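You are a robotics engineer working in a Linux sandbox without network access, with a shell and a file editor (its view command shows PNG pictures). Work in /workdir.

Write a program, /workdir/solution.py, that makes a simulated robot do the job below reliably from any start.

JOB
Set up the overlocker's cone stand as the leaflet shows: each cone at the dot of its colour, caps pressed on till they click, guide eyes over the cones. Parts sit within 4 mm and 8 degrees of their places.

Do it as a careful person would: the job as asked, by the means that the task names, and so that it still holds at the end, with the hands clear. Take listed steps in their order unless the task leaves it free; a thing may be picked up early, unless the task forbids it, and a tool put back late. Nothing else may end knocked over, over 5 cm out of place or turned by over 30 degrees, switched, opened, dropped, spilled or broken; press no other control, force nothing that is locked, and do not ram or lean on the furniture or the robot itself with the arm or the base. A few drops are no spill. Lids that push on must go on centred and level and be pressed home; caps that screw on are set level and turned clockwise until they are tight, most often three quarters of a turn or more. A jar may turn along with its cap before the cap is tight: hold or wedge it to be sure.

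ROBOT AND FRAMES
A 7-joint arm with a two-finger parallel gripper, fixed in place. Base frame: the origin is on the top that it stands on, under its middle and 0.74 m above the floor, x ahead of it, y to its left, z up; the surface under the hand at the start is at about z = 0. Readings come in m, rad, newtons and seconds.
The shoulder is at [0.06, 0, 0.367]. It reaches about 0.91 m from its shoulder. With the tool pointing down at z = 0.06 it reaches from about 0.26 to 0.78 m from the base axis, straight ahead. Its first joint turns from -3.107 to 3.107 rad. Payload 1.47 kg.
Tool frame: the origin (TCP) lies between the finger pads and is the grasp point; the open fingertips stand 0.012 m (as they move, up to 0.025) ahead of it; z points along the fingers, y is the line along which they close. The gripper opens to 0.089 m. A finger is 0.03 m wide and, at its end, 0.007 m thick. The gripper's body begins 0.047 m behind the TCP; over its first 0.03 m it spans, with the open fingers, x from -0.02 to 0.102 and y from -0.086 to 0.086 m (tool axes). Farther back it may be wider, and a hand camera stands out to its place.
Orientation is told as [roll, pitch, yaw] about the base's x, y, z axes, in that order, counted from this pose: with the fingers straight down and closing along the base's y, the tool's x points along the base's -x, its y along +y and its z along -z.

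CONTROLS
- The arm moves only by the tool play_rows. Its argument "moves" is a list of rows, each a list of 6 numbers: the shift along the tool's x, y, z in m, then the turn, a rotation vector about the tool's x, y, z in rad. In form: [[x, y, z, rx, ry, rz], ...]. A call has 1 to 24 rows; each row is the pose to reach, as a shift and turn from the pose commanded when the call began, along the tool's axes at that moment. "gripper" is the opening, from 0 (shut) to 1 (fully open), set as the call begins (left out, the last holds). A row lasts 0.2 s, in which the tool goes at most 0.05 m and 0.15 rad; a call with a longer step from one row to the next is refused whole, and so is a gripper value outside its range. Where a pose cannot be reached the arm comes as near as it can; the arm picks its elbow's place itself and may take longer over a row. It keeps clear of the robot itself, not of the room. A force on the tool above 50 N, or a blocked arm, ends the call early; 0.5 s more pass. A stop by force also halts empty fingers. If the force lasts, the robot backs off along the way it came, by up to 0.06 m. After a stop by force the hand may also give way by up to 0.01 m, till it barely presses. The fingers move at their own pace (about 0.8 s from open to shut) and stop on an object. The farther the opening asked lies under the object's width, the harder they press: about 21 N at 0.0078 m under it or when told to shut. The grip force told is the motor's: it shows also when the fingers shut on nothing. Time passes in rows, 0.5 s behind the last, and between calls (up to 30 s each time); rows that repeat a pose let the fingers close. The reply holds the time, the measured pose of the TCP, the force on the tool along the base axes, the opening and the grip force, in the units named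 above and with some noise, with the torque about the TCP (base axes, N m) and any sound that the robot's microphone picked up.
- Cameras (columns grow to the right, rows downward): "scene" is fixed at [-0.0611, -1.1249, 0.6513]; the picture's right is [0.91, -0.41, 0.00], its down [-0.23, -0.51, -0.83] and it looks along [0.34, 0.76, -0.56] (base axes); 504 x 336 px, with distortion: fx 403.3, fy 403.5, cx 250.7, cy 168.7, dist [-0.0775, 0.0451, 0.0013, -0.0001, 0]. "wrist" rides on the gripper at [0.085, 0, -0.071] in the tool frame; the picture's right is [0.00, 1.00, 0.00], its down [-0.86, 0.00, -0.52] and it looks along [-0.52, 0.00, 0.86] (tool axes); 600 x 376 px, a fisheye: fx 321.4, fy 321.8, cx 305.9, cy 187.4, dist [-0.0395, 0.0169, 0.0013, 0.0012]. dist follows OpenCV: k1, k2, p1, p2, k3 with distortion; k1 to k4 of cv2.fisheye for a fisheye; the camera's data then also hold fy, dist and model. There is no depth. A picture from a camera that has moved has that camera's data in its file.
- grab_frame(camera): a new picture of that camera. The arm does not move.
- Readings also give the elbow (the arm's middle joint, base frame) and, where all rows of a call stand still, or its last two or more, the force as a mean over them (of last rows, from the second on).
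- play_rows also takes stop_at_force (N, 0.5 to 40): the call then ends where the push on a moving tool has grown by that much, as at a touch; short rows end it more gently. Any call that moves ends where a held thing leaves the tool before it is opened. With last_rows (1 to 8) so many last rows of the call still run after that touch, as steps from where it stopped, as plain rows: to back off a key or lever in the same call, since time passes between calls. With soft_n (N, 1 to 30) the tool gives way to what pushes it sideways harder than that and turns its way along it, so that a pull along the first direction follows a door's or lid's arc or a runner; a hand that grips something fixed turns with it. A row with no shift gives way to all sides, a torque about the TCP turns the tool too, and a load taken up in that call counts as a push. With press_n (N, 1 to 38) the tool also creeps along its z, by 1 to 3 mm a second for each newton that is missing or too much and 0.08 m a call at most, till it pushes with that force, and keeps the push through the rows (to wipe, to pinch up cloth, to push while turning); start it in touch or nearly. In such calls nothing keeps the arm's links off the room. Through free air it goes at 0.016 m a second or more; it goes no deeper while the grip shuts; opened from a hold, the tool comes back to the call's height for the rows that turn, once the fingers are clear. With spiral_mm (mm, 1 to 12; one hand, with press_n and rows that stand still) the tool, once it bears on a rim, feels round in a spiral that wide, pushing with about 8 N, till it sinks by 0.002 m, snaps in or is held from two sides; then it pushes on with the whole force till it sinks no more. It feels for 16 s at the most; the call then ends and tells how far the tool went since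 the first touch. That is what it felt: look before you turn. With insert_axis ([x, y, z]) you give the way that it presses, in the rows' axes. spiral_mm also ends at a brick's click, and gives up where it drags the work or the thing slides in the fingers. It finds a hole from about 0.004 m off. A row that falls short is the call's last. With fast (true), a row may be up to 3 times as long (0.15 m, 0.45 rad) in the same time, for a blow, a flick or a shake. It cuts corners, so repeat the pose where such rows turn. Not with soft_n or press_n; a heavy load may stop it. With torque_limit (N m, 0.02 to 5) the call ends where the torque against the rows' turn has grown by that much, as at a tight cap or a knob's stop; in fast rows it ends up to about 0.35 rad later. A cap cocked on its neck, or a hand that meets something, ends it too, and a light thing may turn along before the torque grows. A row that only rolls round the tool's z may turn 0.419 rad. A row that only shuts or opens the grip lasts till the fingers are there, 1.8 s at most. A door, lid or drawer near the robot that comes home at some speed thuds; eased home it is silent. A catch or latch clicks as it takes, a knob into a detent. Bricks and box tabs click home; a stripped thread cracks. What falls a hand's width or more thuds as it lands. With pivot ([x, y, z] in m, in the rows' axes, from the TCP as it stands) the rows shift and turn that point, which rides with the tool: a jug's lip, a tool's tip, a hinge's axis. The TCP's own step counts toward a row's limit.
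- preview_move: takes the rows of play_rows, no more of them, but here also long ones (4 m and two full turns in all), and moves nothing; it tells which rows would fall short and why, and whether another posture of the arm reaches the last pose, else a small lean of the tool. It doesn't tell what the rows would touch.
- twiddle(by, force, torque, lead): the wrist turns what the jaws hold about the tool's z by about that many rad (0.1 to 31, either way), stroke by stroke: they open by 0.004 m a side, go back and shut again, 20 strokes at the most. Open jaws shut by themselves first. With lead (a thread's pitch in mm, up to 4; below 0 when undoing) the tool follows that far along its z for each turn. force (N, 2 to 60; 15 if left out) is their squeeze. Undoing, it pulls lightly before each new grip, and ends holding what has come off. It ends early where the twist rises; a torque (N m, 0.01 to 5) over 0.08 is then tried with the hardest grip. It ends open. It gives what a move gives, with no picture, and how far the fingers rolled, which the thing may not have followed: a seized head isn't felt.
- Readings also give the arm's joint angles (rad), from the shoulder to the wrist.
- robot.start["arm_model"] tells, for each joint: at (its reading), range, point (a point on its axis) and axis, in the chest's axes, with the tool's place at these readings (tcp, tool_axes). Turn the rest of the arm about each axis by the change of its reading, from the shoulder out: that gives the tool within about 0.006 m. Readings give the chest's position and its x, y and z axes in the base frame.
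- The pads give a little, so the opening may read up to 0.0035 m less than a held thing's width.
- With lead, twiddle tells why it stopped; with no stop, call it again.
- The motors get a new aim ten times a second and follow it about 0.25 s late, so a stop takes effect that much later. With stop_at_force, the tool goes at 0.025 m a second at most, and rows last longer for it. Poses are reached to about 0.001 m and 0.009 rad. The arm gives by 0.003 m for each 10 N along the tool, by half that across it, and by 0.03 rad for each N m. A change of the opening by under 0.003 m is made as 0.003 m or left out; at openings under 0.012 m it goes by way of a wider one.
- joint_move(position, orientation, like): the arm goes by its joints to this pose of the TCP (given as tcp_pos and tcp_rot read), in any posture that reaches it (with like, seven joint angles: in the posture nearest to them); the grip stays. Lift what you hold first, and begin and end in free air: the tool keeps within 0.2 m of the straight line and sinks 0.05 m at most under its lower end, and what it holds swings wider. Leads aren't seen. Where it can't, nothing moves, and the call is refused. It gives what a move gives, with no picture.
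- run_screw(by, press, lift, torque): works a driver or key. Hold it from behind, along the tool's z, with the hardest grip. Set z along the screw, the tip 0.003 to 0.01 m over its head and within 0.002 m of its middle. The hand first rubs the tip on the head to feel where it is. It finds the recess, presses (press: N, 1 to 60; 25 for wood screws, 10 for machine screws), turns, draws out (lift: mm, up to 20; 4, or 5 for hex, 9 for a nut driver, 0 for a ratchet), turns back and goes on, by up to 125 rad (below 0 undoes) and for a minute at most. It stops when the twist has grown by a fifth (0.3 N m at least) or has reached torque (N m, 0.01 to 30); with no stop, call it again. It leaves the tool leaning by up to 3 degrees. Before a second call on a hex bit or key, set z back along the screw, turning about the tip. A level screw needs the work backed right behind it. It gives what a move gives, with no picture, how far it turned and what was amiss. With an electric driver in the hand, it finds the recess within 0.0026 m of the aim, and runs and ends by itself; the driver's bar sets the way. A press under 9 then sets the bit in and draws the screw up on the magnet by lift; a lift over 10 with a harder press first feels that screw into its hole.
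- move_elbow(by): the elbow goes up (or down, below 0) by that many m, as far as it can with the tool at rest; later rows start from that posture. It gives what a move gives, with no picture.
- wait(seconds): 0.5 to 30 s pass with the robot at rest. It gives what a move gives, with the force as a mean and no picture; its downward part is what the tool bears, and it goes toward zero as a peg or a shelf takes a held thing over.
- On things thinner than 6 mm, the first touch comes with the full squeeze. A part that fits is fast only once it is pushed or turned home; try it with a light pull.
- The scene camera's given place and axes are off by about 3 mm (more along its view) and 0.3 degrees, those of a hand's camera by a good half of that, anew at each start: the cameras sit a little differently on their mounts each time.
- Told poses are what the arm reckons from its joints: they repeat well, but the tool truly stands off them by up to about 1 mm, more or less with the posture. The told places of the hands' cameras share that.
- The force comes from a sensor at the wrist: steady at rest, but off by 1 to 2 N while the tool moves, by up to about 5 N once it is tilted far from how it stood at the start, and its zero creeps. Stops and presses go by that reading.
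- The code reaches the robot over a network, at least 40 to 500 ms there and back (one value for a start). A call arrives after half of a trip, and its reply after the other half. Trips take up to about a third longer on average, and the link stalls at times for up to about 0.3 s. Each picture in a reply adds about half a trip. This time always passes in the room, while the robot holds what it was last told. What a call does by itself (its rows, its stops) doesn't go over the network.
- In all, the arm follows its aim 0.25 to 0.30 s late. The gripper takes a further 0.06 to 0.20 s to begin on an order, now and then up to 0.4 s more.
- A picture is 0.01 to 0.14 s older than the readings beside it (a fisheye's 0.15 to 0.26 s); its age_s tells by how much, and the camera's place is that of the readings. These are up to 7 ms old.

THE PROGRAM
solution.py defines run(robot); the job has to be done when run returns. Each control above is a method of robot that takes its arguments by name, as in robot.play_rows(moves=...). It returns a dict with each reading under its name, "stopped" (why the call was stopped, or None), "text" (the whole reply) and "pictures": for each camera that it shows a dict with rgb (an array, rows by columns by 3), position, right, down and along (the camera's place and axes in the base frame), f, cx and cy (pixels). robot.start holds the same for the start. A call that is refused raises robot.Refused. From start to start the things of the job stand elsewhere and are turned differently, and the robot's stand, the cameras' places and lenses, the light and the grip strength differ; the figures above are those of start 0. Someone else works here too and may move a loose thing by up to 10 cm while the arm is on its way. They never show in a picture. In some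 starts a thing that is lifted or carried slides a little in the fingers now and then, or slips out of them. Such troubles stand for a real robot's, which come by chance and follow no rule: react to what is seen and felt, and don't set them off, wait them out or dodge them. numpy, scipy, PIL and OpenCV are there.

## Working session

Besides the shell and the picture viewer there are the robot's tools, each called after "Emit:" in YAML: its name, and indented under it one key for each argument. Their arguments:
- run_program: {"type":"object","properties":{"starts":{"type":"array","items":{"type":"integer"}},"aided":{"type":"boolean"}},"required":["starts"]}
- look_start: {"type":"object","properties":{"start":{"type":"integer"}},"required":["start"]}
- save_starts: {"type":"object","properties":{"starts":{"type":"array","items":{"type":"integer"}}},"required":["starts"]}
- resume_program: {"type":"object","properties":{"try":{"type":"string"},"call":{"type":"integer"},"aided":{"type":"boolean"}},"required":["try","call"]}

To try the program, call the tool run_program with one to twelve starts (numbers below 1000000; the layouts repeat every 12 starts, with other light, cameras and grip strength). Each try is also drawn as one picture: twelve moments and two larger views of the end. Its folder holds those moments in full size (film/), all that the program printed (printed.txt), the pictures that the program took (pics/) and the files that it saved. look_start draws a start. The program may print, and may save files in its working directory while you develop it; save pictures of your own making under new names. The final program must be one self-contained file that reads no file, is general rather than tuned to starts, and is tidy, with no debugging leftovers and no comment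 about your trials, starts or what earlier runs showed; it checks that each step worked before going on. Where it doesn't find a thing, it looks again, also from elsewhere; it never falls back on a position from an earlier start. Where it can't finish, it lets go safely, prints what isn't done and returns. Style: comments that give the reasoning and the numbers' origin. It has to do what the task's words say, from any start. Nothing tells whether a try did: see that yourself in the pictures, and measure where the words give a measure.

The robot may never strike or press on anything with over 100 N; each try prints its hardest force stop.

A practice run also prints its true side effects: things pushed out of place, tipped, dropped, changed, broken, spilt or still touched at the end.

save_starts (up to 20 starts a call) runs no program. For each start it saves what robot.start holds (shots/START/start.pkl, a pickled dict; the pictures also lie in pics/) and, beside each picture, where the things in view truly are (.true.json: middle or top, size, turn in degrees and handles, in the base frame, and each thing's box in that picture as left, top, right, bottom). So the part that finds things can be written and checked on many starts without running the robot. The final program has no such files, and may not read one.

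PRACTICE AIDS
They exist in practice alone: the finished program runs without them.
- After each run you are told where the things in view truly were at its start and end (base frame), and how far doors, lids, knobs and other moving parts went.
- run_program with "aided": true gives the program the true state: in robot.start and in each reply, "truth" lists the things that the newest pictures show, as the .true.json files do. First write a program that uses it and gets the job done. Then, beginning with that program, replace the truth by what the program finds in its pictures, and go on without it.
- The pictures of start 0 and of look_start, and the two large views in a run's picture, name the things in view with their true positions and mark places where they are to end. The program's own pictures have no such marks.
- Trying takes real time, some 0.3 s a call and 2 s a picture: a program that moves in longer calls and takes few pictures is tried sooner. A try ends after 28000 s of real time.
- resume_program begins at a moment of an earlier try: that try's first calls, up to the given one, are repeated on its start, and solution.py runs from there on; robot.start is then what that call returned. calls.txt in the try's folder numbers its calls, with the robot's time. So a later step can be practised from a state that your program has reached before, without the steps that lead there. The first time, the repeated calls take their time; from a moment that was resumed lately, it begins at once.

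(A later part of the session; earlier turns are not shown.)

```bash
cd /workdir && cat src/70_planning.py dev/exp_job.py dev/tail_log.py dev/lib.py dev/replay.py dev/data.py dev/dims.py dev/t_plan.py
```

```text
# ---------------------------------------------------------------- planning grasps and routes

class Grip:
    """How a kind of part is held. `floor` is the height over the part's foot of the fingers' lowest corner.
    A tilted finger meets the part's axis at most `rise` above that corner, and `depth` behind its tip."""

    def __init__(self, width, floor, rise, depth=0.0, sides=range(0, 360, 15)):
        self.width, self.floor, self.rise, self.depth, self.sides = width, floor, rise, depth, np.radians(sides)
        self.open, self.loose = fingers(width + 0.014), fingers(width + 0.008)

    def hold(self, side, tilt):
        """The tool's pose in the part's frame. The fingers' faces stay along the part's axis."""
        along = min(0.015, self.rise / max(abs(np.sin(tilt)), 1e-6))
        point = [np.sign(tilt) * (0.015 - along), 0, fingertip(self.width) - self.depth]
        axes = hand_turn(side, tilt)
        return pose((self.floor + along * abs(np.sin(tilt)) + self.depth * np.cos(tilt)) * UP - axes @ point, axes)


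# Each floor keeps about 2 mm over the table or over the wider part of the thing below.
GRIPS = {"pad": Grip(0.0486, 0.0018, 0.0015), "holder": Grip(0.0154, 0.0258, 0.003),
         "cone": Grip(0.043, 0.036, 0.015, 0.014), "cap": Grip(0.0152, 0.0045, 0.003),
         "mast": Grip(0.0096, 0.16, 0.015, 0.014, range(0, 360, 90)), "bar": Grip(0.0198, 0.003, 0.004, sides=(0, 180))}
TILTS = (0, -0.2, 0.2, -0.35, 0.35, -0.5, 0.5, -0.65, 0.65, -0.8, -0.95, -1.1, -1.25)
# Height of each part's foot once it is in its place.
SEATS = {"pad": PLATE_TOP, "holder": 0.0222, "cone": 0.0222, "cap": PIN_SHOULDER, "mast": 0.018, "bar": 0.206}
# Height of the foot when it meets what it goes on or into.
ENTRIES = {"pad": PIN_TOP, "holder": PIN_TOP, "cone": PIN_TOP, "cap": PIN_TOP, "mast": SOCKET_TOP, "bar": 0.22}
APPROACH, HOVER = 0.1, 0.02


def backed(tool, by):
    return tool @ pose((0, 0, -by))


def room(tools, points, obstacles):
    """For each tool pose, how far its points stay from the obstacles, up to 30 mm; none under the table."""
    points = carried(tools, points)
    return np.where(points[..., 2].min(1) > 0.0005, clearance(points, obstacles, 0.03), -1)


def strain(chain, tools):
    """How awkward the arm is at these poses: 0 when easy, infinite out of reach. Folded further than 2.7 rad
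    the elbow wanders to the side; under 0.9 rad the arm is nearly straight."""
    joints, reached = chain.plain(np.asarray(tools))
    cost = 2 * np.maximum(joints[:, 3] - 2.75, 0) + 2 * np.maximum(0.9 - joints[:, 3], 0) + 0.05 * np.abs(joints[:, 6])
    return np.where(reached & (chain.slack(joints) > 0.17) & (np.abs(joints[:, 6]) < 2.8), cost, np.inf)


def ranked(chain, stacks, costs, points, obstacles, least):
    """Yields the stacks of tool poses that are in reach and at least that clear: the easy, roomy ones first."""
    stacks = np.asarray(stacks)
    costs = costs + np.maximum(strain(chain, stacks[:, 0]), strain(chain, stacks[:, -1]))
    queue = sorted((cost, False, index) for index, cost in enumerate(costs) if np.isfinite(cost))
    while queue:
        cost, checked, index = heapq.heappop(queue)
        if checked:
            yield stacks[index]
            continue
        free = room(stacks[index], points, obstacles).min()
        if free > least:
            heapq.heappush(queue, (cost + 40 * max(0.012 - free, 0), True, index))


def grasps(chain, bench, part):
    """Stacks of poses from the grasp back along the fingers, which is the way the hand comes in."""
    grip = GRIPS[part.kind]
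    choices = list(itertools.product(grip.sides, TILTS))
    stacks = [[backed(part.pose @ grip.hold(*choice), by) for by in np.linspace(0, APPROACH, 5)] for choice in choices]
    return ranked(chain, stacks, np.abs(choices)[:, 1], np.vstack([HAND.skin, grip.open.skin]), bench.things(part), 0.003)


def placings(chain, bench, part, held, seat):
    """Stacks of poses from where the part is let go up to where it hovers over its pin, socket or mast."""
    grip = GRIPS[part.kind]
    # A pad is let go as soon as the palm comes within 5 mm of the pin's top, and slides down the rest.
    lifts = np.arange(0, 0.06, 0.002)
    pin = apply(held, np.outer(np.linspace(0, PIN_TOP - seat[2, 3], 30), UP)[None] - np.outer(lifts, UP)[:, None])
    low = lifts[np.argmax(HAND.distance(pin).min(1) > 0.007)] if part.kind == "pad" else 0
    heights = np.linspace(low, ENTRIES[part.kind] + HOVER - seat[2, 3], 5)
    stacks = [[seat @ pose(height * UP, turn(z=side)) @ inverse(held) for height in heights]
              for side in (grip.sides if part.kind != "bar" else [0])]
    return ranked(chain, stacks, np.zeros(len(stacks)), np.vstack([HAND.skin, grip.loose.skin]), bench.things(part), 0.002)


def route(arm, goal, points, obstacles):
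    """Poses from where the hand is to the goal: up, across and down, as low as is clear by 15 mm (or by as
    much as the two ends are). Near the arm's column and at full stretch it goes up on a slant."""
    start, end = polar(arm.aim), polar(goal)
    need = min(0.015, 0.8 * room([arm.aim, goal], points, obstacles).min())
    for height, (near, far) in itertools.product(np.arange(max(start[2], end[2]), 0.42, 0.04), ((0.27, 0.8), (0.36, 0.7))):
        tops = [np.r_[corner[0], np.clip(corner[1], near, far), height, corner[3:]] for corner in (start, end)]
        corners = [start] + tops + [end]
        checked = [goal] + curved(corners, 0.015)
        if room(checked, points, obstacles).min() >= need and np.isfinite(strain(arm.chain, checked[::3])).all():
            return curved(corners) + [goal]


def overlook(target, side=0.0, height=0.42):
    """A pose whose camera looks down at a place from that height: from straight above at middle distance,
    from further out near the arm's column, from further in at the end of its reach."""
    out = (target - AXIS)[:2]
    azimuth, distance = heading(out), np.linalg.norm(out)
    radius = min(max(0.3 + 0.42 * distance, distance), 0.74)
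    axes = hand_turn(azimuth + side, np.arctan2(radius - distance, height) * np.cos(side) - 0.54 * np.cos(side / 2))
    return pose(from_polar(azimuth, radius, height, 0)[:3, 3] - axes @ CAMERA_AT, axes)


class Job:
    def __init__(self, robot):
        self.arm, self.bench = Arm(robot), Bench()

    def look(self):
        view = View(self.arm.picture("wrist"), [(fingers(self.arm.width), self.arm.tool)])
        view.pose = view.told @ self.bench.mount
        return view

    def unwind(self):
        arm = self.arm
        here = polar(arm.aim)
        high = np.array([here[0], 0.45, 0.36, 0, 0, 0])
        arm.play(curved([here, np.r_[here[0], np.clip(here[1], 0.35, 0.7), max(0.36, here[2]), here[3:]], np.r_[high[:3], here[3], 0, 0]]), rest=0)
        arm.swing_to(from_polar(*high))

    def survey(self):
        arm, bench = self.arm, self.bench
        start = arm.robot.start["pictures"]
        first = View(start["wrist"], [(fingers(arm.width), arm.tool)])
        bench.find_stand([View(start["scene"]), first])
        bench.sight_stand(first)
        self.unwind()
        places = sorted((apply(bench.stand, (u, -0.02, 0)) for u in (-0.34, -0.12, 0.12, 0.34)), key=lambda place: heading(place - AXIS))
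        middle = bench.stand[:3, 3]
        views = []
        for goal in [overlook(middle, side) for side in (-1.6, 1.6)] + [overlook(place) for place in places]:
            arm.play(curved([polar(arm.aim), polar(goal)]), rest=2)
            views.append(self.look())
            f = bench.sight_stand(views[-1]); note('sight', f.support, f.seen, bench.mount[:3, 3] * 1e3, bench.stand[:2, 3])
        for view in views:
            view.pose = view.told @ bench.mount
        bench.read_stand(views)
        bench.update(views, middle, 0.55)
        note('missing', {k: bench.missing(k) for k in COUNT})

    def travel(self, goal, points, part, **options):
        path = route(self.arm, goal, points, self.bench.things(part))
        if path is None or not self.arm.allows(path):
            raise Setback("no route %s" % (path is None))
        if not self.arm.play(path, rest=2, **options):
            raise Setback("stopped")

    def fetch(self, part, seat):
        arm, bench, grip = self.arm, self.bench, GRIPS[part.kind]
        if abs(arm.joints[2]) > 0.5:
            self.unwind()
        stack = next(s for s in grasps(arm.chain, bench, part) if next(placings(arm.chain, bench, part, inverse(s[0]) @ part.pose, seat), None) is not None)
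        held = inverse(stack[0]) @ part.pose
        note('== fetch', part.kind, part.pose[:3, 3], polar(stack[0]))
        self.travel(stack[-1], np.vstack([HAND.skin, grip.open.skin]), None, gripper=(grip.width + 0.014) / FULL_OPENING)
        for stage in (0, 1):
            view = self.look()
            if part.kind == "mast":
                f = fit([view], part.shape, part.pose, (0.002, 0.002, 0.001, 0.005, 0.005, 0.03), bench.things(part)); note('mast', f.support, f.seen, (f.pose - part.pose)[:3, 3]*1e3)
                if stage == 0: part.pose = f.pose
            else:
                seen = bench.confirm(part.kind, part.pose, [view], part)
                if seen: part.pose = seen.pose
            if stage == 0:
                goal = part.pose @ inverse(held)
                arm.go(backed(goal, 0.05), rest=0)
                arm.feel(goal)
        arm.grip(max(grip.width - 0.009, 0))
        held = inverse(arm.tool) @ part.pose
        note('held', held[:3, 3] * 1e3)
        held[:3, 3] -= np.array([0, 1, 0]) * apply(held, (grip.floor + grip.depth) * UP)[1]
        if part.kind == "mast":
            arm.feel(shifted(arm.aim, 0.035 * UP), 10)
        else:
            arm.go(backed(shifted(arm.aim, 0.003 * UP), 0.06), 0.02)
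        bench.loose.remove(part)
        return held

    def sight_held(self, part, held):
        arm, bench = self.arm, self.bench
        view = self.look()
        guess = arm.tool @ held
        stand = bench.sight_stand(view, [(part.shape, guess)] + [(p.shape, p.pose) for p in bench.mounted])
        across = arm.tool[:3, 1]
        axes = np.c_[np.cross(across, guess[:3, 2]), across, guess[:3, 2]]
        found = fit([view], part.shape, guess, (0.003, 0.0005, 0.001, 0.01, 0.03, 1e-5 if part.kind in ROUND else 0.02), axes=axes)
        note('in hand', 'support %.2f seen %.2f' % (found.support, found.seen), 'shift', (found.pose - guess)[:3, 3] @ axes * 1e3, 'turn', rotvec(found.pose[:3, :3] @ guess[:3, :3].T) @ axes,
             'sd', np.sqrt(np.diag(np.kron(np.eye(2), axes).T @ found.spread @ np.kron(np.eye(2), axes))) * 1e3)
        note('stand', 'support %.2f seen %.2f' % (stand.support, stand.seen), (stand.pose - bench.stand)[:3, 3] @ axes * 1e3, rotvec(stand.pose[:3, :3] @ bench.stand[:3, :3].T) @ axes, 'mount', bench.mount[:3, 3] * 1e3)
        return inverse(arm.tool) @ found.pose, stand

    def place(self, part, held, spot):
        arm, bench, grip = self.arm, self.bench, GRIPS[part.kind]
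        seat = bench.stand @ pose((*spot, SEATS[part.kind]))
        stack = next(placings(arm.chain, bench, part, held, seat))
        note('== place', part.kind, spot, polar(stack[0]), 'foot', (stack[0] @ held)[2, 3])
        self.travel(stack[-1], np.vstack([HAND.skin, grip.loose.skin, apply(held, part.shape.skin)]), part)
        target = stack[0] @ held
        held, stand = self.sight_held(part, held)
        entry = ENTRIES[part.kind]
        off = apply(stand.pose, (*spot, entry)) - apply(seat, (entry - seat[2, 3]) * UP)
        note('pin off', off * 1e3)
        if stand.support > 0.7 and stand.seen > 0.2:
            target = shifted(target, off * [1, 1, 0])
        low = target @ inverse(held)
        arm.go(shifted(low, (entry + 0.004 - target[2, 3]) * UP))
        foot = lambda: (arm.tool @ held)[:3, 3] * 1e3 - target[:3, 3] * [1e3, 1e3, 0]
        note('foot', foot())
        extra = 0 if part.kind == "pad" else 0.004
        free = arm.feel(shifted(low, -extra * UP), 3)
        note('felt', free, foot())
        self.look()
        axis = (arm.aim[:3, :3].T @ -UP).tolist()
        if part.kind == "cap":
            arm.play([arm.aim] * 10, press_n=30, insert_axis=axis, spiral_mm=3); note('pressed', foot(), arm.reply['text'][-400:])
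            self.look()
        elif foot()[2] > target[2, 3] * 1e3 + 5:
            arm.play([arm.aim] * 4, press_n=6, spiral_mm=3, insert_axis=axis); note('spiral', foot(), arm.reply['text'][-400:])
            self.look()
        arm.grip(grip.width + 0.008)
        arm.go(shifted(arm.aim, max(stack[-1][2, 3] - arm.aim[2, 3], 0.05) * UP), 0.02, rest=2)
        self.look()
        part.pose = seat
        bench.mounted.append(part)


def run(robot):
    robot = Spy(robot)
    job = Job(robot)
    bench = job.bench
    try:
        job.survey()
        for kind, pins in (("pad", (0, 1, 2, 3)), ("holder", (0, 1, 2, 3)), ("cone", (0, 1, 2, 3)), ("cap", (0, 1, 2, 3)), ("mast", [None]), ("bar", [None])):
            for pin in pins:
                spot = (0, SOCKET_Y) if pin is None else (PIN_X[pin], 0)
                parts = bench.all(kind)
                part = min(parts, key=lambda p: abs(wrap(p.hue - bench.hues[pin])) if kind == "cone" else np.linalg.norm(p.pose[:3, 3] - apply(bench.stand, (*spot, 0))))
                held = job.fetch(part, bench.stand @ pose((*spot, SEATS[kind])))
                job.place(part, held, spot)
    except Exception:
        import traceback; note(traceback.format_exc())

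# ---- dev logging
import pickle, time
_f=open('log.txt','w')
def note(*a): _f.write(' '.join(str(x) for x in a)+'\n'); _f.flush()
np.set_printoptions(precision=4,suppress=True,linewidth=220)
_STD=('t','tcp_pos','tcp_rot','contact_force','width','grip_force','joint angles','stopped','text','pictures','truth','moment','elbow','chest position','chest axes','arm_model',"joints allow a turn about the tool's z of",'taken','mean force')
class Spy:
    def __init__(s,r): s._r=r; s.start=r.start; s.Refused=r.Refused; s.n=0; s.truth=r.start.get('truth')
    def __getattr__(s,k):
        def f(**kw):
            try: o=getattr(s._r,k)(**kw)
            except Exception as e: note('  !',k,'refused',e); raise
            s.n+=1
            if o.get('truth'): s.truth=o['truth']
            opt={a:(round(b,3) if isinstance(b,float) else b) for a,b in kw.items() if a not in('moves','position','orientation','like')}
            ex={a:b for a,b in o.items() if a not in _STD}
            if 'tcp_pos' in o: note(' ',s.n,k,len(kw.get('moves',[])),opt or '',o['t'],o['tcp_pos'],o['tcp_rot'],'F',o.get('mean force',o['contact_force']),'w',o['width'],o['grip_force'],'q',np.round(o['joint angles'],2),o['stopped'] or '',ex or '')
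            else: note(' ',s.n,k,opt or '',ex or '')
            return o
        return f
import glob,json,os,sys,pickle,time
_files=sorted(glob.glob('/workdir/src/*.py'))
def note(*a): pass
for _f in _files: exec(compile(open(_f).read(),_f,'exec'))
from mont import mont
np.set_printoptions(precision=4,suppress=True,linewidth=200)
def pic(png):
    d=json.load(open(png[:-4]+'.json')); d['rgb']=cv2.imread(png)[...,::-1].copy(); return d
_a=np.array([-0.5164,0,0.8564]);_a/=np.linalg.norm(_a)
CAM_IN_TOOL=pose([0.085,0,-0.071],np.array([[0,1,0],np.cross(_a,[0,1,0]),_a]).T)
def loadview(png,width=0.0888):
    v=View(pic(png)); v.name=png
    if v.fisheye:
        v.tool=v.told@inverse(CAM_IN_TOOL)
        if 'fingers' in globals(): v.hand=[(fingers(width),v.tool)]
    return v
def runview(run,n,width=0.0888,cam='wrist'): return loadview(glob.glob('/workdir/runs/%03d_*/pics/%03d_%s.png'%(run,n,cam))[0],width)
def draw(view,items,s=3,blockers=(),box=None,pad=14,gain=1.0):
    im=cv2.resize(view.rgb.astype(np.uint8)[...,::-1],None,fx=s,fy=s,interpolation=cv2.INTER_CUBIC)
    im=(255*(im/255.)**(1/gain)).astype(np.uint8); allp=[]
    for shape,where in items:
        o=Outline(view,shape,where,[b for b in blockers if b[1] is not where])
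        if not len(o.points): continue
        m,t=o.nearest_edges(1.5); allp.append(o.pixels)
        for p,mm,tt in zip(o.pixels,m,t):
            c=(0,255,0) if tt>0.1 and abs(mm)<1 else (0,0,255)
            cv2.circle(im,tuple(int(round(x)) for x in (p+.5)*s-.5),1 if s>2 else 0,c,-1)
    if box and allp:
        P=np.vstack(allp);lo=np.maximum(P.min(0)-pad,0).astype(int)*s;hi=(P.max(0)+pad).astype(int)*s
        im=im[lo[1]:hi[1],lo[0]:hi[0]]
    return im
from lib import *
import re
def replay(folder):
    """views in order with .width, .tool, .after (log lines following), .head (last == line)"""
    fs=sorted(glob.glob(folder+'/pics/*.png'),key=lambda f:int(f.split('/')[-1].split('_')[0])); fs=[f for f in fs if '/000_' not in f]; out=[]; w=0.0888; head=''; tool=None
    for l in open(folder+'/log.txt'):
        m=re.search(r' \d+\.\d (\[[^\]]*\]) (\[[^\]]*\]) F .* w ([0-9.]+)',l)
        if m: w=float(m[3]); tool=pose(eval(m[1]),Rotation.from_euler('xyz',eval(m[2])).as_matrix()@DOWN)
        if l.startswith('=='): head=l; 
        if 'grab_frame' in l and len(out)<len(fs):
            v=View(pic(fs[len(out)]),[(fingers(w),tool)] if 'wrist' in l else []); v.name=fs[len(out)]; v.width=w; v.tool=tool; v.head=head; v.after=[]; out.append(v)
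        elif out: out[-1].after.append(l)
    return out
def nums(s): return np.array([float(x) for x in re.findall(r'-?\d+\.\d*(?:e-?\d+)?',s)])
from lib import *
NAME={'felt pad':'pad','cone holder':'holder','thread cone':'cone','cone cap':'cap','mast':'mast','thread guide bar':'bar'}
def truth(k):
    out={}
    for c in('scene','wrist'):
        for t in json.load(open('/workdir/shots/%d/pics/000_%s.true.json'%(k,c)))['things']:
            out[tuple(t['centre'])]=(NAME[t['name']],np.array(t['centre']),np.radians(t['yaw']))
    return list(out.values())
def views(k,cam='wrist'): return [loadview(f) for f in sorted(glob.glob('/workdir/runs/007_start%d/pics/*_%s.png'%(k,cam)))]
from replay import *
V=replay('/workdir/runs/008_start0')
M=pose([0.0001,0.0002,0.0005],turn(*np.radians([-0.2753,-0.004,-0.0653])))
MK={'pad':([7.4,24.3,4.1],lambda p:Shape([Round(0,p[0],p[1])],[((0,0,p[0]),p[2],True)])),
'holder':([23.8,16.2,10.9,37.8,7.7,4.1],lambda p:Shape([Round(0,p[0],p[1],p[2]),Round(p[0],p[3],p[4])],[((0,0,p[3]),p[5],True)])),
'cone':([3.6,25.1,64.7,22.7,20.4,75.6,8.5,4.4],lambda p:Shape([Round(0,p[0],p[1],rims=(False,True)),Round(p[0],p[2],p[3],p[4]),Round(p[2],p[5],p[6])],[((0,0,p[5]),p[7],True)])),
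'cap':([2.2,14.9,19.4,7.6],lambda p:Shape([Round(0,p[0],p[1],rims=(False,True)),Round(p[0],p[2],p[3])]))}
for kind in sys.argv[1:]:
    items=[]
    for v in V:
        v.pose=v.told@M
        if v.head.startswith('== fetch '+kind) and any('confirm' in l for l in v.after): items.append([v,pose([*nums(v.head)[:2],0]),(0.002,0.002,0.0004,1e-5,1e-5,1e-5)])
    p0,mk=MK[kind]; p=np.array(p0)
    def score(p,upd=False):
        sh=mk(p/1e3); tot=[]
        for it in items:
            v,g,d=it
            f=fit([v],sh,g,d,reaches=(4,3,2) if upd else (2.5,),prior=pose([*g[:2,3],0]))
            if upd: it[1]=f.pose
            o=Outline(v,sh,f.pose,[]); m,t=o.nearest_edges(2.5); tot.append((t*np.exp(-(m/0.8)**2)).sum()/max(t.sum(),1e-9))
        return np.mean(tot)
    score(p,True); best=score(p,True); print(kind,len(items),'start',round(best,3))
    for step in (0.4,0.4,0.2,0.2,0.1):
        for i in range(len(p)):
            for sg in (1,-1):
                q=p.copy(); q[i]+=sg*step; s=score(q)
                if s>best+1e-3: p,best=q,s; break
        best=score(p,True)
    print(kind,p,round(best,3),'z',[round(it[1][2,3]*1e3,1) for it in items])
    ims=[draw(it[0],[(mk(p/1e3),it[1])],3,box=True,gain=1.5) for it in items[1:6:2]]; mont(ims,3,'d_%s.png'%kind)
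from data import *
import sys
LOG=[]
def note(*a): LOG.append(a)
import lib; lib.note=note
for k in map(int,sys.argv[1:]):
    V=views(k); S=views(k,'scene')[0]; t=time.time(); b=Bench(); T=truth(k)
    b.find_stand([S,V[0]])
    for v in V: b.sight_stand(v)
    for v in V: v.pose=v.told@b.mount
    b.read_stand(V[2:]); b.update(V[2:],b.stand[:3,3],0.55)
    pickle.dump((b.stand,b.leaflet,b.hues,[(p.kind,p.pose,p.hue) for p in b.loose]),open('bench%d.pkl'%k,'wb'))
    ch=Chain(pickle.load(open('/workdir/shots/%d/start.pkl'%k,'rb')))
    print('==',k,round(time.time()-t),{q:b.missing(q) for q in COUNT if b.missing(q)},end=' '); t=time.time()
    bar=b.all('bar')[0]; tb=[x for x in T if x[0]=='bar'][0]
    print('bar',(apply(bar.pose,[0,-.0197,0])-tb[1])[:2]*1e3,round(np.degrees(wrap(heading(bar.pose[:,0])-tb[2])),1),round(bar.merit,2))
    out=[]
    for kind in GRIPS:
        for p in b.all(kind):
            g=grasps(ch,b,p)
            r=np.linalg.norm((p.pose[:3,3]-AXIS)[:2])
            if not g: out.append('%s r%.2f NONE'%(kind,r)); continue
            P=polar(g[0]); fr=room([g[0]],np.vstack([HAND.skin,GRIPS[kind].open.skin]),b.things(p))[0]
            if abs(P[4])>0.01 or fr<0.008: out.append('%s r%.2f s%.1f t%.2f j4 %.2f f%d;'%(kind,r,P[3],P[4],ch.plain(g[0][None])[0][0,3],fr*1e3))
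        b.loose=[p for p in b.loose if p.kind!=kind]
    print('  ',round(time.time()-t),*out)
```

```bash
cd /workdir && ls runs/008_start0 | head; sed -n 1,140p runs/008_start0/log.txt | cut -c1-260
```

```text
calls.txt
film
film.png
log.txt
pics
printed.txt
solution.py
  1 play_rows 3  3.1 [0.1731, -0.4347, 0.3603] [0.0, 0.0, -0.002] F [-0.2, 0.1, 0.3] w 0.0888 0.2 q [-1.27 -0.09 -0.05  2.04 -0.    1.19  1.83]  
  2 joint_move 0  6.1 [0.1737, -0.4352, 0.3598] [0.0, -0.003, 1.826] F [-0.2, 0.1, 0.2] w 0.0888 0.1 q [-1.16 -0.08 -0.15  2.04 -0.01  1.19  0.01]  
  3 play_rows 14  9.6 [0.3704, -0.3693, 0.3225] [-0.003, 0.384, 0.557] F [-0.12, 0.1, -0.16] w 0.0888 0.0 q [-0.9   0.13  0.2   1.92 -0.41  1.25  2.05]  
  4 grab_frame {'camera': 'wrist'} 
sight 0.9292168674698795 1.0 [-0.5939  1.1972  1.2897] [ 0.2986 -0.351 ]
  5 play_rows 18  14.5 [0.3133, -0.4103, 0.3224] [0.003, 0.381, 2.695] F [-0.2, 0.0, -0.3] w 0.0888 0.0 q [-0.72 -0.15 -0.36  2.32  0.27  0.67 -0.82]  
  6 play_rows 11  17.4 [0.282, -0.4279, 0.323] [0.002, 0.381, -2.524] F [0.21, 0.15, 0.02] w 0.0888 0.0 q [-0.76  0.14 -0.52  1.92  0.45  1.26 -2.08]  
  7 grab_frame {'camera': 'wrist'} 
sight 0.9262048192771084 1.0 [0.4106 1.3478 1.1144] [ 0.2989 -0.3502]
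  8 play_rows 18  22.2 [0.2643, -0.6564, 0.3158] [-0.004, 0.541, 1.876] F [-0.3, -0.65, -0.18] w 0.0888 0.0 q [-0.67  0.53 -0.7   1.7   0.62  0.53 -0.4 ]  
  9 grab_frame {'camera': 'wrist'} 
sight 0.9797979797979798 0.1896551724137931 [0.4106 1.3478 1.1144] [ 0.2989 -0.3502]
  10 play_rows 8  24.9 [0.26, -0.438, 0.3152] [0.004, 0.541, 2.0] F [-0.49, 0.32, -0.44] w 0.0888 0.0 q [-0.36 -0.31 -0.81  2.52 -0.58  0.35  0.43]  
  11 grab_frame {'camera': 'wrist'} 
sight 0.9562171628721541 0.8935837245696401 [0.401  0.8781 1.1075] [ 0.2989 -0.3503]
  12 play_rows 7  27.4 [0.3113, -0.2703, 0.3283] [0.0, 0.271, 2.318] F [-0.41, 0.34, 0.02] w 0.0888 0.1 q [-0.22 -0.64 -0.56  2.6  -0.46  0.87  0.36]  
  13 grab_frame {'camera': 'wrist'} 
sight 0.9327354260089686 0.9970193740685543 [0.2595 0.6515 1.0654] [ 0.2987 -0.3504]
  14 play_rows 10  30.5 [0.3763, -0.0162, 0.3365] [0.0, 0.143, 3.086] F [0.12, 0.54, -0.07] w 0.0888 0.1 q [ 0.26 -0.69 -0.26  2.62 -0.21  1.05  0.19]  
  15 grab_frame {'camera': 'wrist'} 
sight 0.9298597194388778 0.9708171206225681 [0.243  0.6089 1.0522] [ 0.2986 -0.3506]
   confirm block [ 0.1727 -0.7089] moved 5.8 3 support 0.97 like 0.85
   confirm block [ 0.1727 -0.7089] moved 10.3 4 support 0.97 like 0.85
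   confirm cone [ 0.4554 -0.028 ] moved 2.7 2 support 0.88 like 1.00
   confirm cone [ 0.4229 -0.6841] moved 3.0 4 support 0.83 like 1.00
   confirm cone [ 0.4426 -0.1546] moved 7.7 3 support 0.80 like 0.83
   confirm cone [ 0.4229 -0.6841] moved 16.8 4 support 0.83 like 1.00
   confirm cone [ 0.4341 -0.5708] moved 5.4 3 support 0.83 like 0.83
   confirm cone [ 0.4426 -0.1546] moved 7.7 3 support 0.80 like 0.83
   confirm bar [ 0.1446 -0.3511] moved 4.8 5 support 0.93 like 0.90
   confirm bar [ 0.1446 -0.3511] moved 11.2 5 support 0.93 like 0.90
   confirm bar [ 0.1722 -0.2847] moved 18.1 5 support 0.65 like 0.61
   confirm bar [ 0.1171 -0.4174] moved 20.2 4 support 0.65 like 0.63
   confirm pad [ 0.3088 -0.1238] moved 1.3 4 support 0.83 like 0.95
   confirm pad [ 0.2562 -0.5606] moved 2.3 5 support 0.90 like 0.95
   confirm pad [ 0.296  -0.6811] moved 3.0 3 support 0.95 like 0.94
   confirm pad [ 0.2517 -0.0169] moved 2.0 4 support 0.90 like 0.93
   confirm pad [0.4552 0.0076] moved 20.8 2 support 0.07 like 0.01
   confirm pad [-0.1166 -0.3769] moved 14.9 1 support 0.50 like 0.00
   confirm holder [ 0.1887 -0.5109] moved 2.7 5 support 0.81 like 0.89
   confirm holder [ 0.1951 -0.1309] moved 4.5 4 support 0.73 like 0.90
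   confirm holder [ 0.1204 -0.1508] moved 4.3 4 support 0.76 like 0.88
   confirm holder [ 0.1201 -0.6072] moved 3.9 4 support 0.86 like 0.87
   confirm holder [ 0.4847 -0.4052] moved 20.7 4 support 0.08 like 0.01
   confirm holder [-0.1055 -0.3669] moved 23.2 1 support 0.40 like 0.00
   confirm holder [ 0.3919 -0.3341] moved 23.3 4 support 0.04 like 0.01
   confirm holder [ 0.3733 -0.0256] moved 13.2 2 support 0.45 like 0.00
   confirm holder [ 0.0815 -0.1063] moved 21.2 1 support 0.20 like 0.00
   confirm holder [ 0.2116 -0.8565] moved 9.4 1 support 0.01 like 0.01
   confirm holder [ 0.2463 -0.8318] moved 3.4 1 support 0.04 like 0.01
   confirm holder [ 0.3429 -0.147 ] moved 15.3 3 support 0.13 like 0.01
   confirm holder [0.4237 0.1425] moved 5.5 2 support 0.00 like 0.01
   confirm cap [0.25   0.0579] moved 7.2 4 support 0.89 like 0.88
   confirm cap [ 0.3725 -0.0253] moved 3.2 1 support 0.80 like 0.61
   confirm cap [0.1686 0.0442] moved 6.1 4 support 0.91 like 0.36
   confirm cap [ 0.1756 -0.0349] moved 5.7 4 support 0.90 like 0.44
   confirm cap [ 0.4109 -0.1453] moved 23.8 2 support 0.16 like 0.06
   confirm cap [ 0.4419 -0.373 ] moved 11.4 5 support 0.02 like 0.09
   confirm cap [0.4564 0.0189] moved 16.6 1 support 0.08 like 0.08
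   confirm cap [0.4505 0.0391] moved 24.9 2 support 0.04 like 0.11
   confirm cap [ 0.6085 -0.6444] moved 16.6 1 support 0.16 like 0.08
missing {'block': 0, 'cone': 0, 'bar': 0, 'pad': 0, 'holder': 0, 'cap': 0}
== fetch pad [ 0.3088 -0.1238  0.    ] [-0.4613  0.2751  0.0271 -0.0623  0.2     0.    ]
  16 preview_move  {'every row is in reach': ''}
  17 play_rows 14 {'gripper': 0.704} 50.1 [0.3237, -0.1326, 0.1249] [-0.003, -0.201, 2.618] F [0.18, -0.3, -0.05] w 0.0629 0.1 q [ 0.1   0.01 -0.58  2.7   0.03  0.64  0.03]  
  18 grab_frame {'camera': 'wrist'} 
   confirm pad [ 0.3078 -0.1236] moved 1.0 1 support 0.88 like 0.89
  19 play_rows 2  51.6 [0.3136, -0.1276, 0.0754] [-0.003, -0.201, 2.618] F [0.2, 0.1, 0.4] w 0.0629 0.0 q [ 0.08  0.2  -0.5   2.72  0.27  0.46 -0.15]  
  20 play_rows 13 {'stop_at_force': 4.0} 54.9 [0.3052, -0.1225, 0.0266] [-0.003, -0.201, 2.618] F [0.3, -0.2, 0.1] w 0.0629 0.0 q [-0.03  0.4  -0.31  2.7   0.57  0.3  -0.37]  
  21 grab_frame {'camera': 'wrist'} 
   confirm pad [ 0.3075 -0.1234] moved 0.4 1 support 0.55 like 0.60
  22 play_rows 2 {'gripper': 0.445} 57.3 [0.3054, -0.1229, 0.0276] [-0.003, -0.199, 2.618] F [0.22, 0.05, 1.03] w 0.0415 4.7 q [-0.02  0.4  -0.32  2.7   0.57  0.31 -0.37]  
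held [ 7.829  -0.5478 26.5771]
  23 play_rows 5  59.0 [0.3153, -0.1283, 0.0889] [-0.003, -0.199, 2.618] F [0.1, -0.2, 0.3] w 0.0415 4.8 q [ 0.15  0.15 -0.58  2.73  0.22  0.5  -0.11]  
== place pad (-0.108, 0) [-0.7944  0.3378  0.0758  0.0107  0.199   0.003 ] foot 0.04820016078448497
  24 preview_move  {'every row is in reach': ''}
  25 play_rows 9  62.0 [0.2965, -0.2411, 0.1626] [0.002, -0.199, 2.36] F [0.15, -0.14, 0.03] w 0.0415 4.9 q [ 0.01  0.02 -0.8   2.53  0.01  0.8  -0.02]  
  26 grab_frame {'camera': 'wrist'} 
in hand support 0.50 seen 0.68 shift [ 1.331   0.2986 -0.7731] turn [-0.0146  0.0056  0.0001] sd [0.4492 0.0686 0.3327 5.7005 7.0361 0.01  ]
stand support 0.94 seen 0.41 [0.9608 0.0746 0.1223] [-0.0018  0.0008 -0.0008] mount [0.1235 0.4514 0.8523]
pin off [-0.8607  0.5975  0.2026]
  27 play_rows 2  63.5 [0.2974, -0.2415, 0.1469] [0.012, -0.204, 2.357] F [0.2, 0.2, -0.1] w 0.0415 4.7 q [ 0.01  0.09 -0.79  2.53  0.07  0.75 -0.06]  
foot [  0.0393  -0.5967 118.5279]
  28 play_rows 18 {'stop_at_force': 3} 65.0 [0.2972, -0.2408, 0.14] [0.012, -0.204, 2.358] F [0.0, 0.5, 0.2] w 0.0415 4.4 q [ 0.    0.11 -0.78  2.54  0.1   0.73 -0.08] stopped in row 4: the force on the tool changed by as much as was asked; the commanded pose 
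felt False [ -0.1596   0.1035 111.6279]
  29 grab_frame {'camera': 'wrist'} 
  30 play_rows 5 {'press_n': 6, 'spiral_mm': 3, 'insert_axis': [0.20258799729986382, -0.011750886719361052, 0.9791935559486384]} 78.5 [0.2976, -0.2403, 0.0762] [0.014, -0.201, 2.356] F [-0.05, -0.14, 2.64] w 0.042 5.6 q [-0.11  0.35 -0.61  2.53  0.39  0.56 -0.
spiral [ 0.2595  0.5036 47.8322] [-0.05, -0.14, 2.64]
moment: [-0.02, 0.04, 0.01]
width: 0.042
grip_force: 5.6
joint angles: [-0.112, 0.354, -0.611, 2.527, 0.386, 0.56, -0.279]
elbow: [0.198, -0.046, 0.627]
joints allow a turn about the tool's z of: [3.84, -3.142]
the tool went since the first touch: [-0.0001, 0.0004, -0.0489]
chest position: [0.0001, -0.0002, 0.367]
chest axes: [[1.0, 0.0, 0.0], [0.0, 1.0, 0.0], [0.0, 0.0, 1.0]]
  31 grab_frame {'camera': 'wrist'} 
  32 play_rows 2 {'gripper': 0.637} 80.3 [0.2976, -0.2403, 0.0762] [0.012, -0.201, 2.356] F [0.17, 0.13, -0.09] w 0.0564 0.1 q [-0.11  0.35 -0.61  2.53  0.39  0.56 -0.28]  
  33 play_rows 7  82.5 [0.2971, -0.2403, 0.1624] [0.012, -0.201, 2.356] F [-0.37, 0.3, -0.02] w 0.0564 0.1 q [ 0.    0.02 -0.79  2.53 -0.    0.8   0.  ]  
  34 grab_frame {'camera': 'wrist'} 
  35 play_rows 8  85.1 [0.3756, -0.3204, 0.36] [0.002, -0.003, 2.351] F [-0.2, -0.2, 0.0] w 0.0564 0.0 q [-0.02 -0.11 -0.74  2.04 -0.08  1.19  0.07]  
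  36 joint_move 0  87.0 [0.3765, -0.3196, 0.36] [0.002, -0.002, 2.353] F [0.1, 0.1, 0.0] w 0.0564 0.1 q [-0.76 -0.09 -0.03  2.04 -0.    1.19  0.  ]  
== fetch pad [ 0.2562 -0.5606  0.    ] [-1.2342  0.5939  0.0246 -0.0748  0.      0.    ]
  37 preview_move  {'every row is in reach': ''}
  38 play_rows 17 {'gripper': 0.704} 91.9 [0.2565, -0.5607, 0.1245] [0.002, -0.003, 1.834] F [0.21, -0.03, -0.39] w 0.0624 0.0 q [-1.07  0.69 -0.19  1.69  0.17  0.78 -0.03]  
  39 grab_frame {'camera': 'wrist'} 
   confirm pad [ 0.2558 -0.5595] moved 1.2 1 support 0.83 like 0.91
  40 play_rows 2  93.4 [0.2563, -0.5597, 0.0744] [0.002, -0.003, 1.834] F [0.2, -0.2, 0.6] w 0.0624 0.0 q [-1.08  0.78 -0.17  1.68  0.19  0.69 -0.04]  
  41 play_rows 13 {'stop_at_force': 4.0} 96.7 [0.2561, -0.5599, 0.0247] [0.002, -0.003, 1.834] F [0.2, 0.0, -0.3] w 0.0624 0.0 q [-1.1   0.9  -0.15  1.65  0.21  0.61 -0.06]  
  42 grab_frame {'camera': 'wrist'} 
   confirm pad [ 0.2558 -0.5595] moved 0.0 1 support 0.70 like 0.69
  43 play_rows 2 {'gripper': 0.445} 98.6 [0.2561, -0.56, 0.0258] [0.0, -0.002, 1.834] F [-0.11, 0.04, 0.87] w 0.042 5.3 q [-1.1   0.9  -0.15  1.65  0.21  0.61 -0.06]  
held [-0.5019  0.2051 25.7987]
  44 play_rows 5  100.3 [0.2559, -0.5594, 0.0874] [0.002, -0.003, 1.834] F [0.1, 0.2, 0.2] w 0.042 4.9 q [-1.08  0.76 -0.18  1.69  0.19  0.71 -0.04]  
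== place pad (-0.036, 0) [-0.9222  0.3953  0.076  -0.1226  0.002   0.    ] foot 0.05020015485946694
  45 preview_move  {'every row is in reach': ''}
  46 play_rows 12  104.0 [0.2983, -0.3149, 0.1603] [-0.002, 0.002, 2.093] F [-0.22, 0.19, 0.14] w 0.042 4.9 q [-0.8   0.06 -0.12  2.52  0.02  0.56  0.11]  
  47 grab_frame {'camera': 'wrist'} 
in hand support 0.56 seen 0.66 shift [ 2.6139  0.3945 -2.9997] turn [ 0.0009 -0.0384  0.0001] sd [0.2807 0.0725 0.2891 5.7494 5.5862 0.01  ]
stand support 0.97 seen 0.53 [ 0.8337 -0.6168  0.5358] [-0.0037  0.001  -0.0002] mount [0.0871 0.2858 0.7861]
pin off [-0.2475  1.0026  0.5686]
  48 play_rows 2  105.5 [0.2999, -0.3155, 0.1478] [-0.004, 0.042, 2.092] F [0.0, -0.1, 0.0] w 0.042 4.4 q [-0.8   0.09 -0.12  2.56  0.02  0.46  0.11]  
foot [  0.4456  -0.4346 118.8899]
  49 play_rows 18 {'stop_at_force': 3} 107.0 [0.2996, -0.3158, 0.14] [-0.004, 0.044, 2.093] F [0.1, -0.1, -0.1] w 0.042 5.0 q [-0.8   0.11 -0.12  2.56  0.03  0.43  0.11] stopped in row 4: the force on the tool changed by as much as was asked; the commanded pos
felt False [  0.173   -0.786  111.0862]
  50 grab_frame {'camera': 'wrist'} 
  51 play_rows 5 {'press_n': 6, 'spiral_mm': 3, 'insert_axis': [-0.04398580404090518, 0.003996117968307882, 0.9990241639139958]} 112.8 [0.2984, -0.3139, 0.1164] [-0.012, 0.052, 2.103] F [-0.98, 1.22, 2.76] w 0.0439 10.2 q [-0.81  0.18 -0.1   2.57  0.07  0.34  
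spiral [-0.7255  1.0199 87.471 ] , 2.574, 0.07, 0.339, 0.063]
elbow: [0.127, -0.0789, 0.646]
joints allow a turn about the tool's z of: [3.665, -4.014]
the tool went since the first touch: [-0.0007, 0.0008, -0.0059]
chest position: [0.0001, -0.0002, 0.367]
chest axes: [[1.0, 0.0, 0.0], [0.0, 1.0, 0.0], [0.0, 0.0, 1.0]]
stopped in row 5: it sank and bears again, or is held from two sides; the commanded pose is now the measured one
  52 grab_frame {'camera': 'wrist'} 
  53 play_rows 2 {'gripper': 0.637} 114.7 [0.2984, -0.3139, 0.1164] [-0.01, 0.052, 2.103] F [-0.17, -0.3, 0.05] w 0.0564 0.1 q [-0.81  0.18 -0.1   2.57  0.07  0.34  0.06]  
  54 play_rows 5  116.4 [0.299, -0.3144, 0.1668] [-0.01, 0.052, 2.101] F [0.02, 0.26, 0.07] w 0.0564 0.1 q [-0.8   0.02 -0.13  2.56  0.02  0.5   0.1 ]  
  55 grab_frame {'camera': 'wrist'} 
== fetch pad [ 0.296  -0.6811  0.    ] [-1.2375  0.7236  0.0271 -0.0715 -0.2     0.    ]
```

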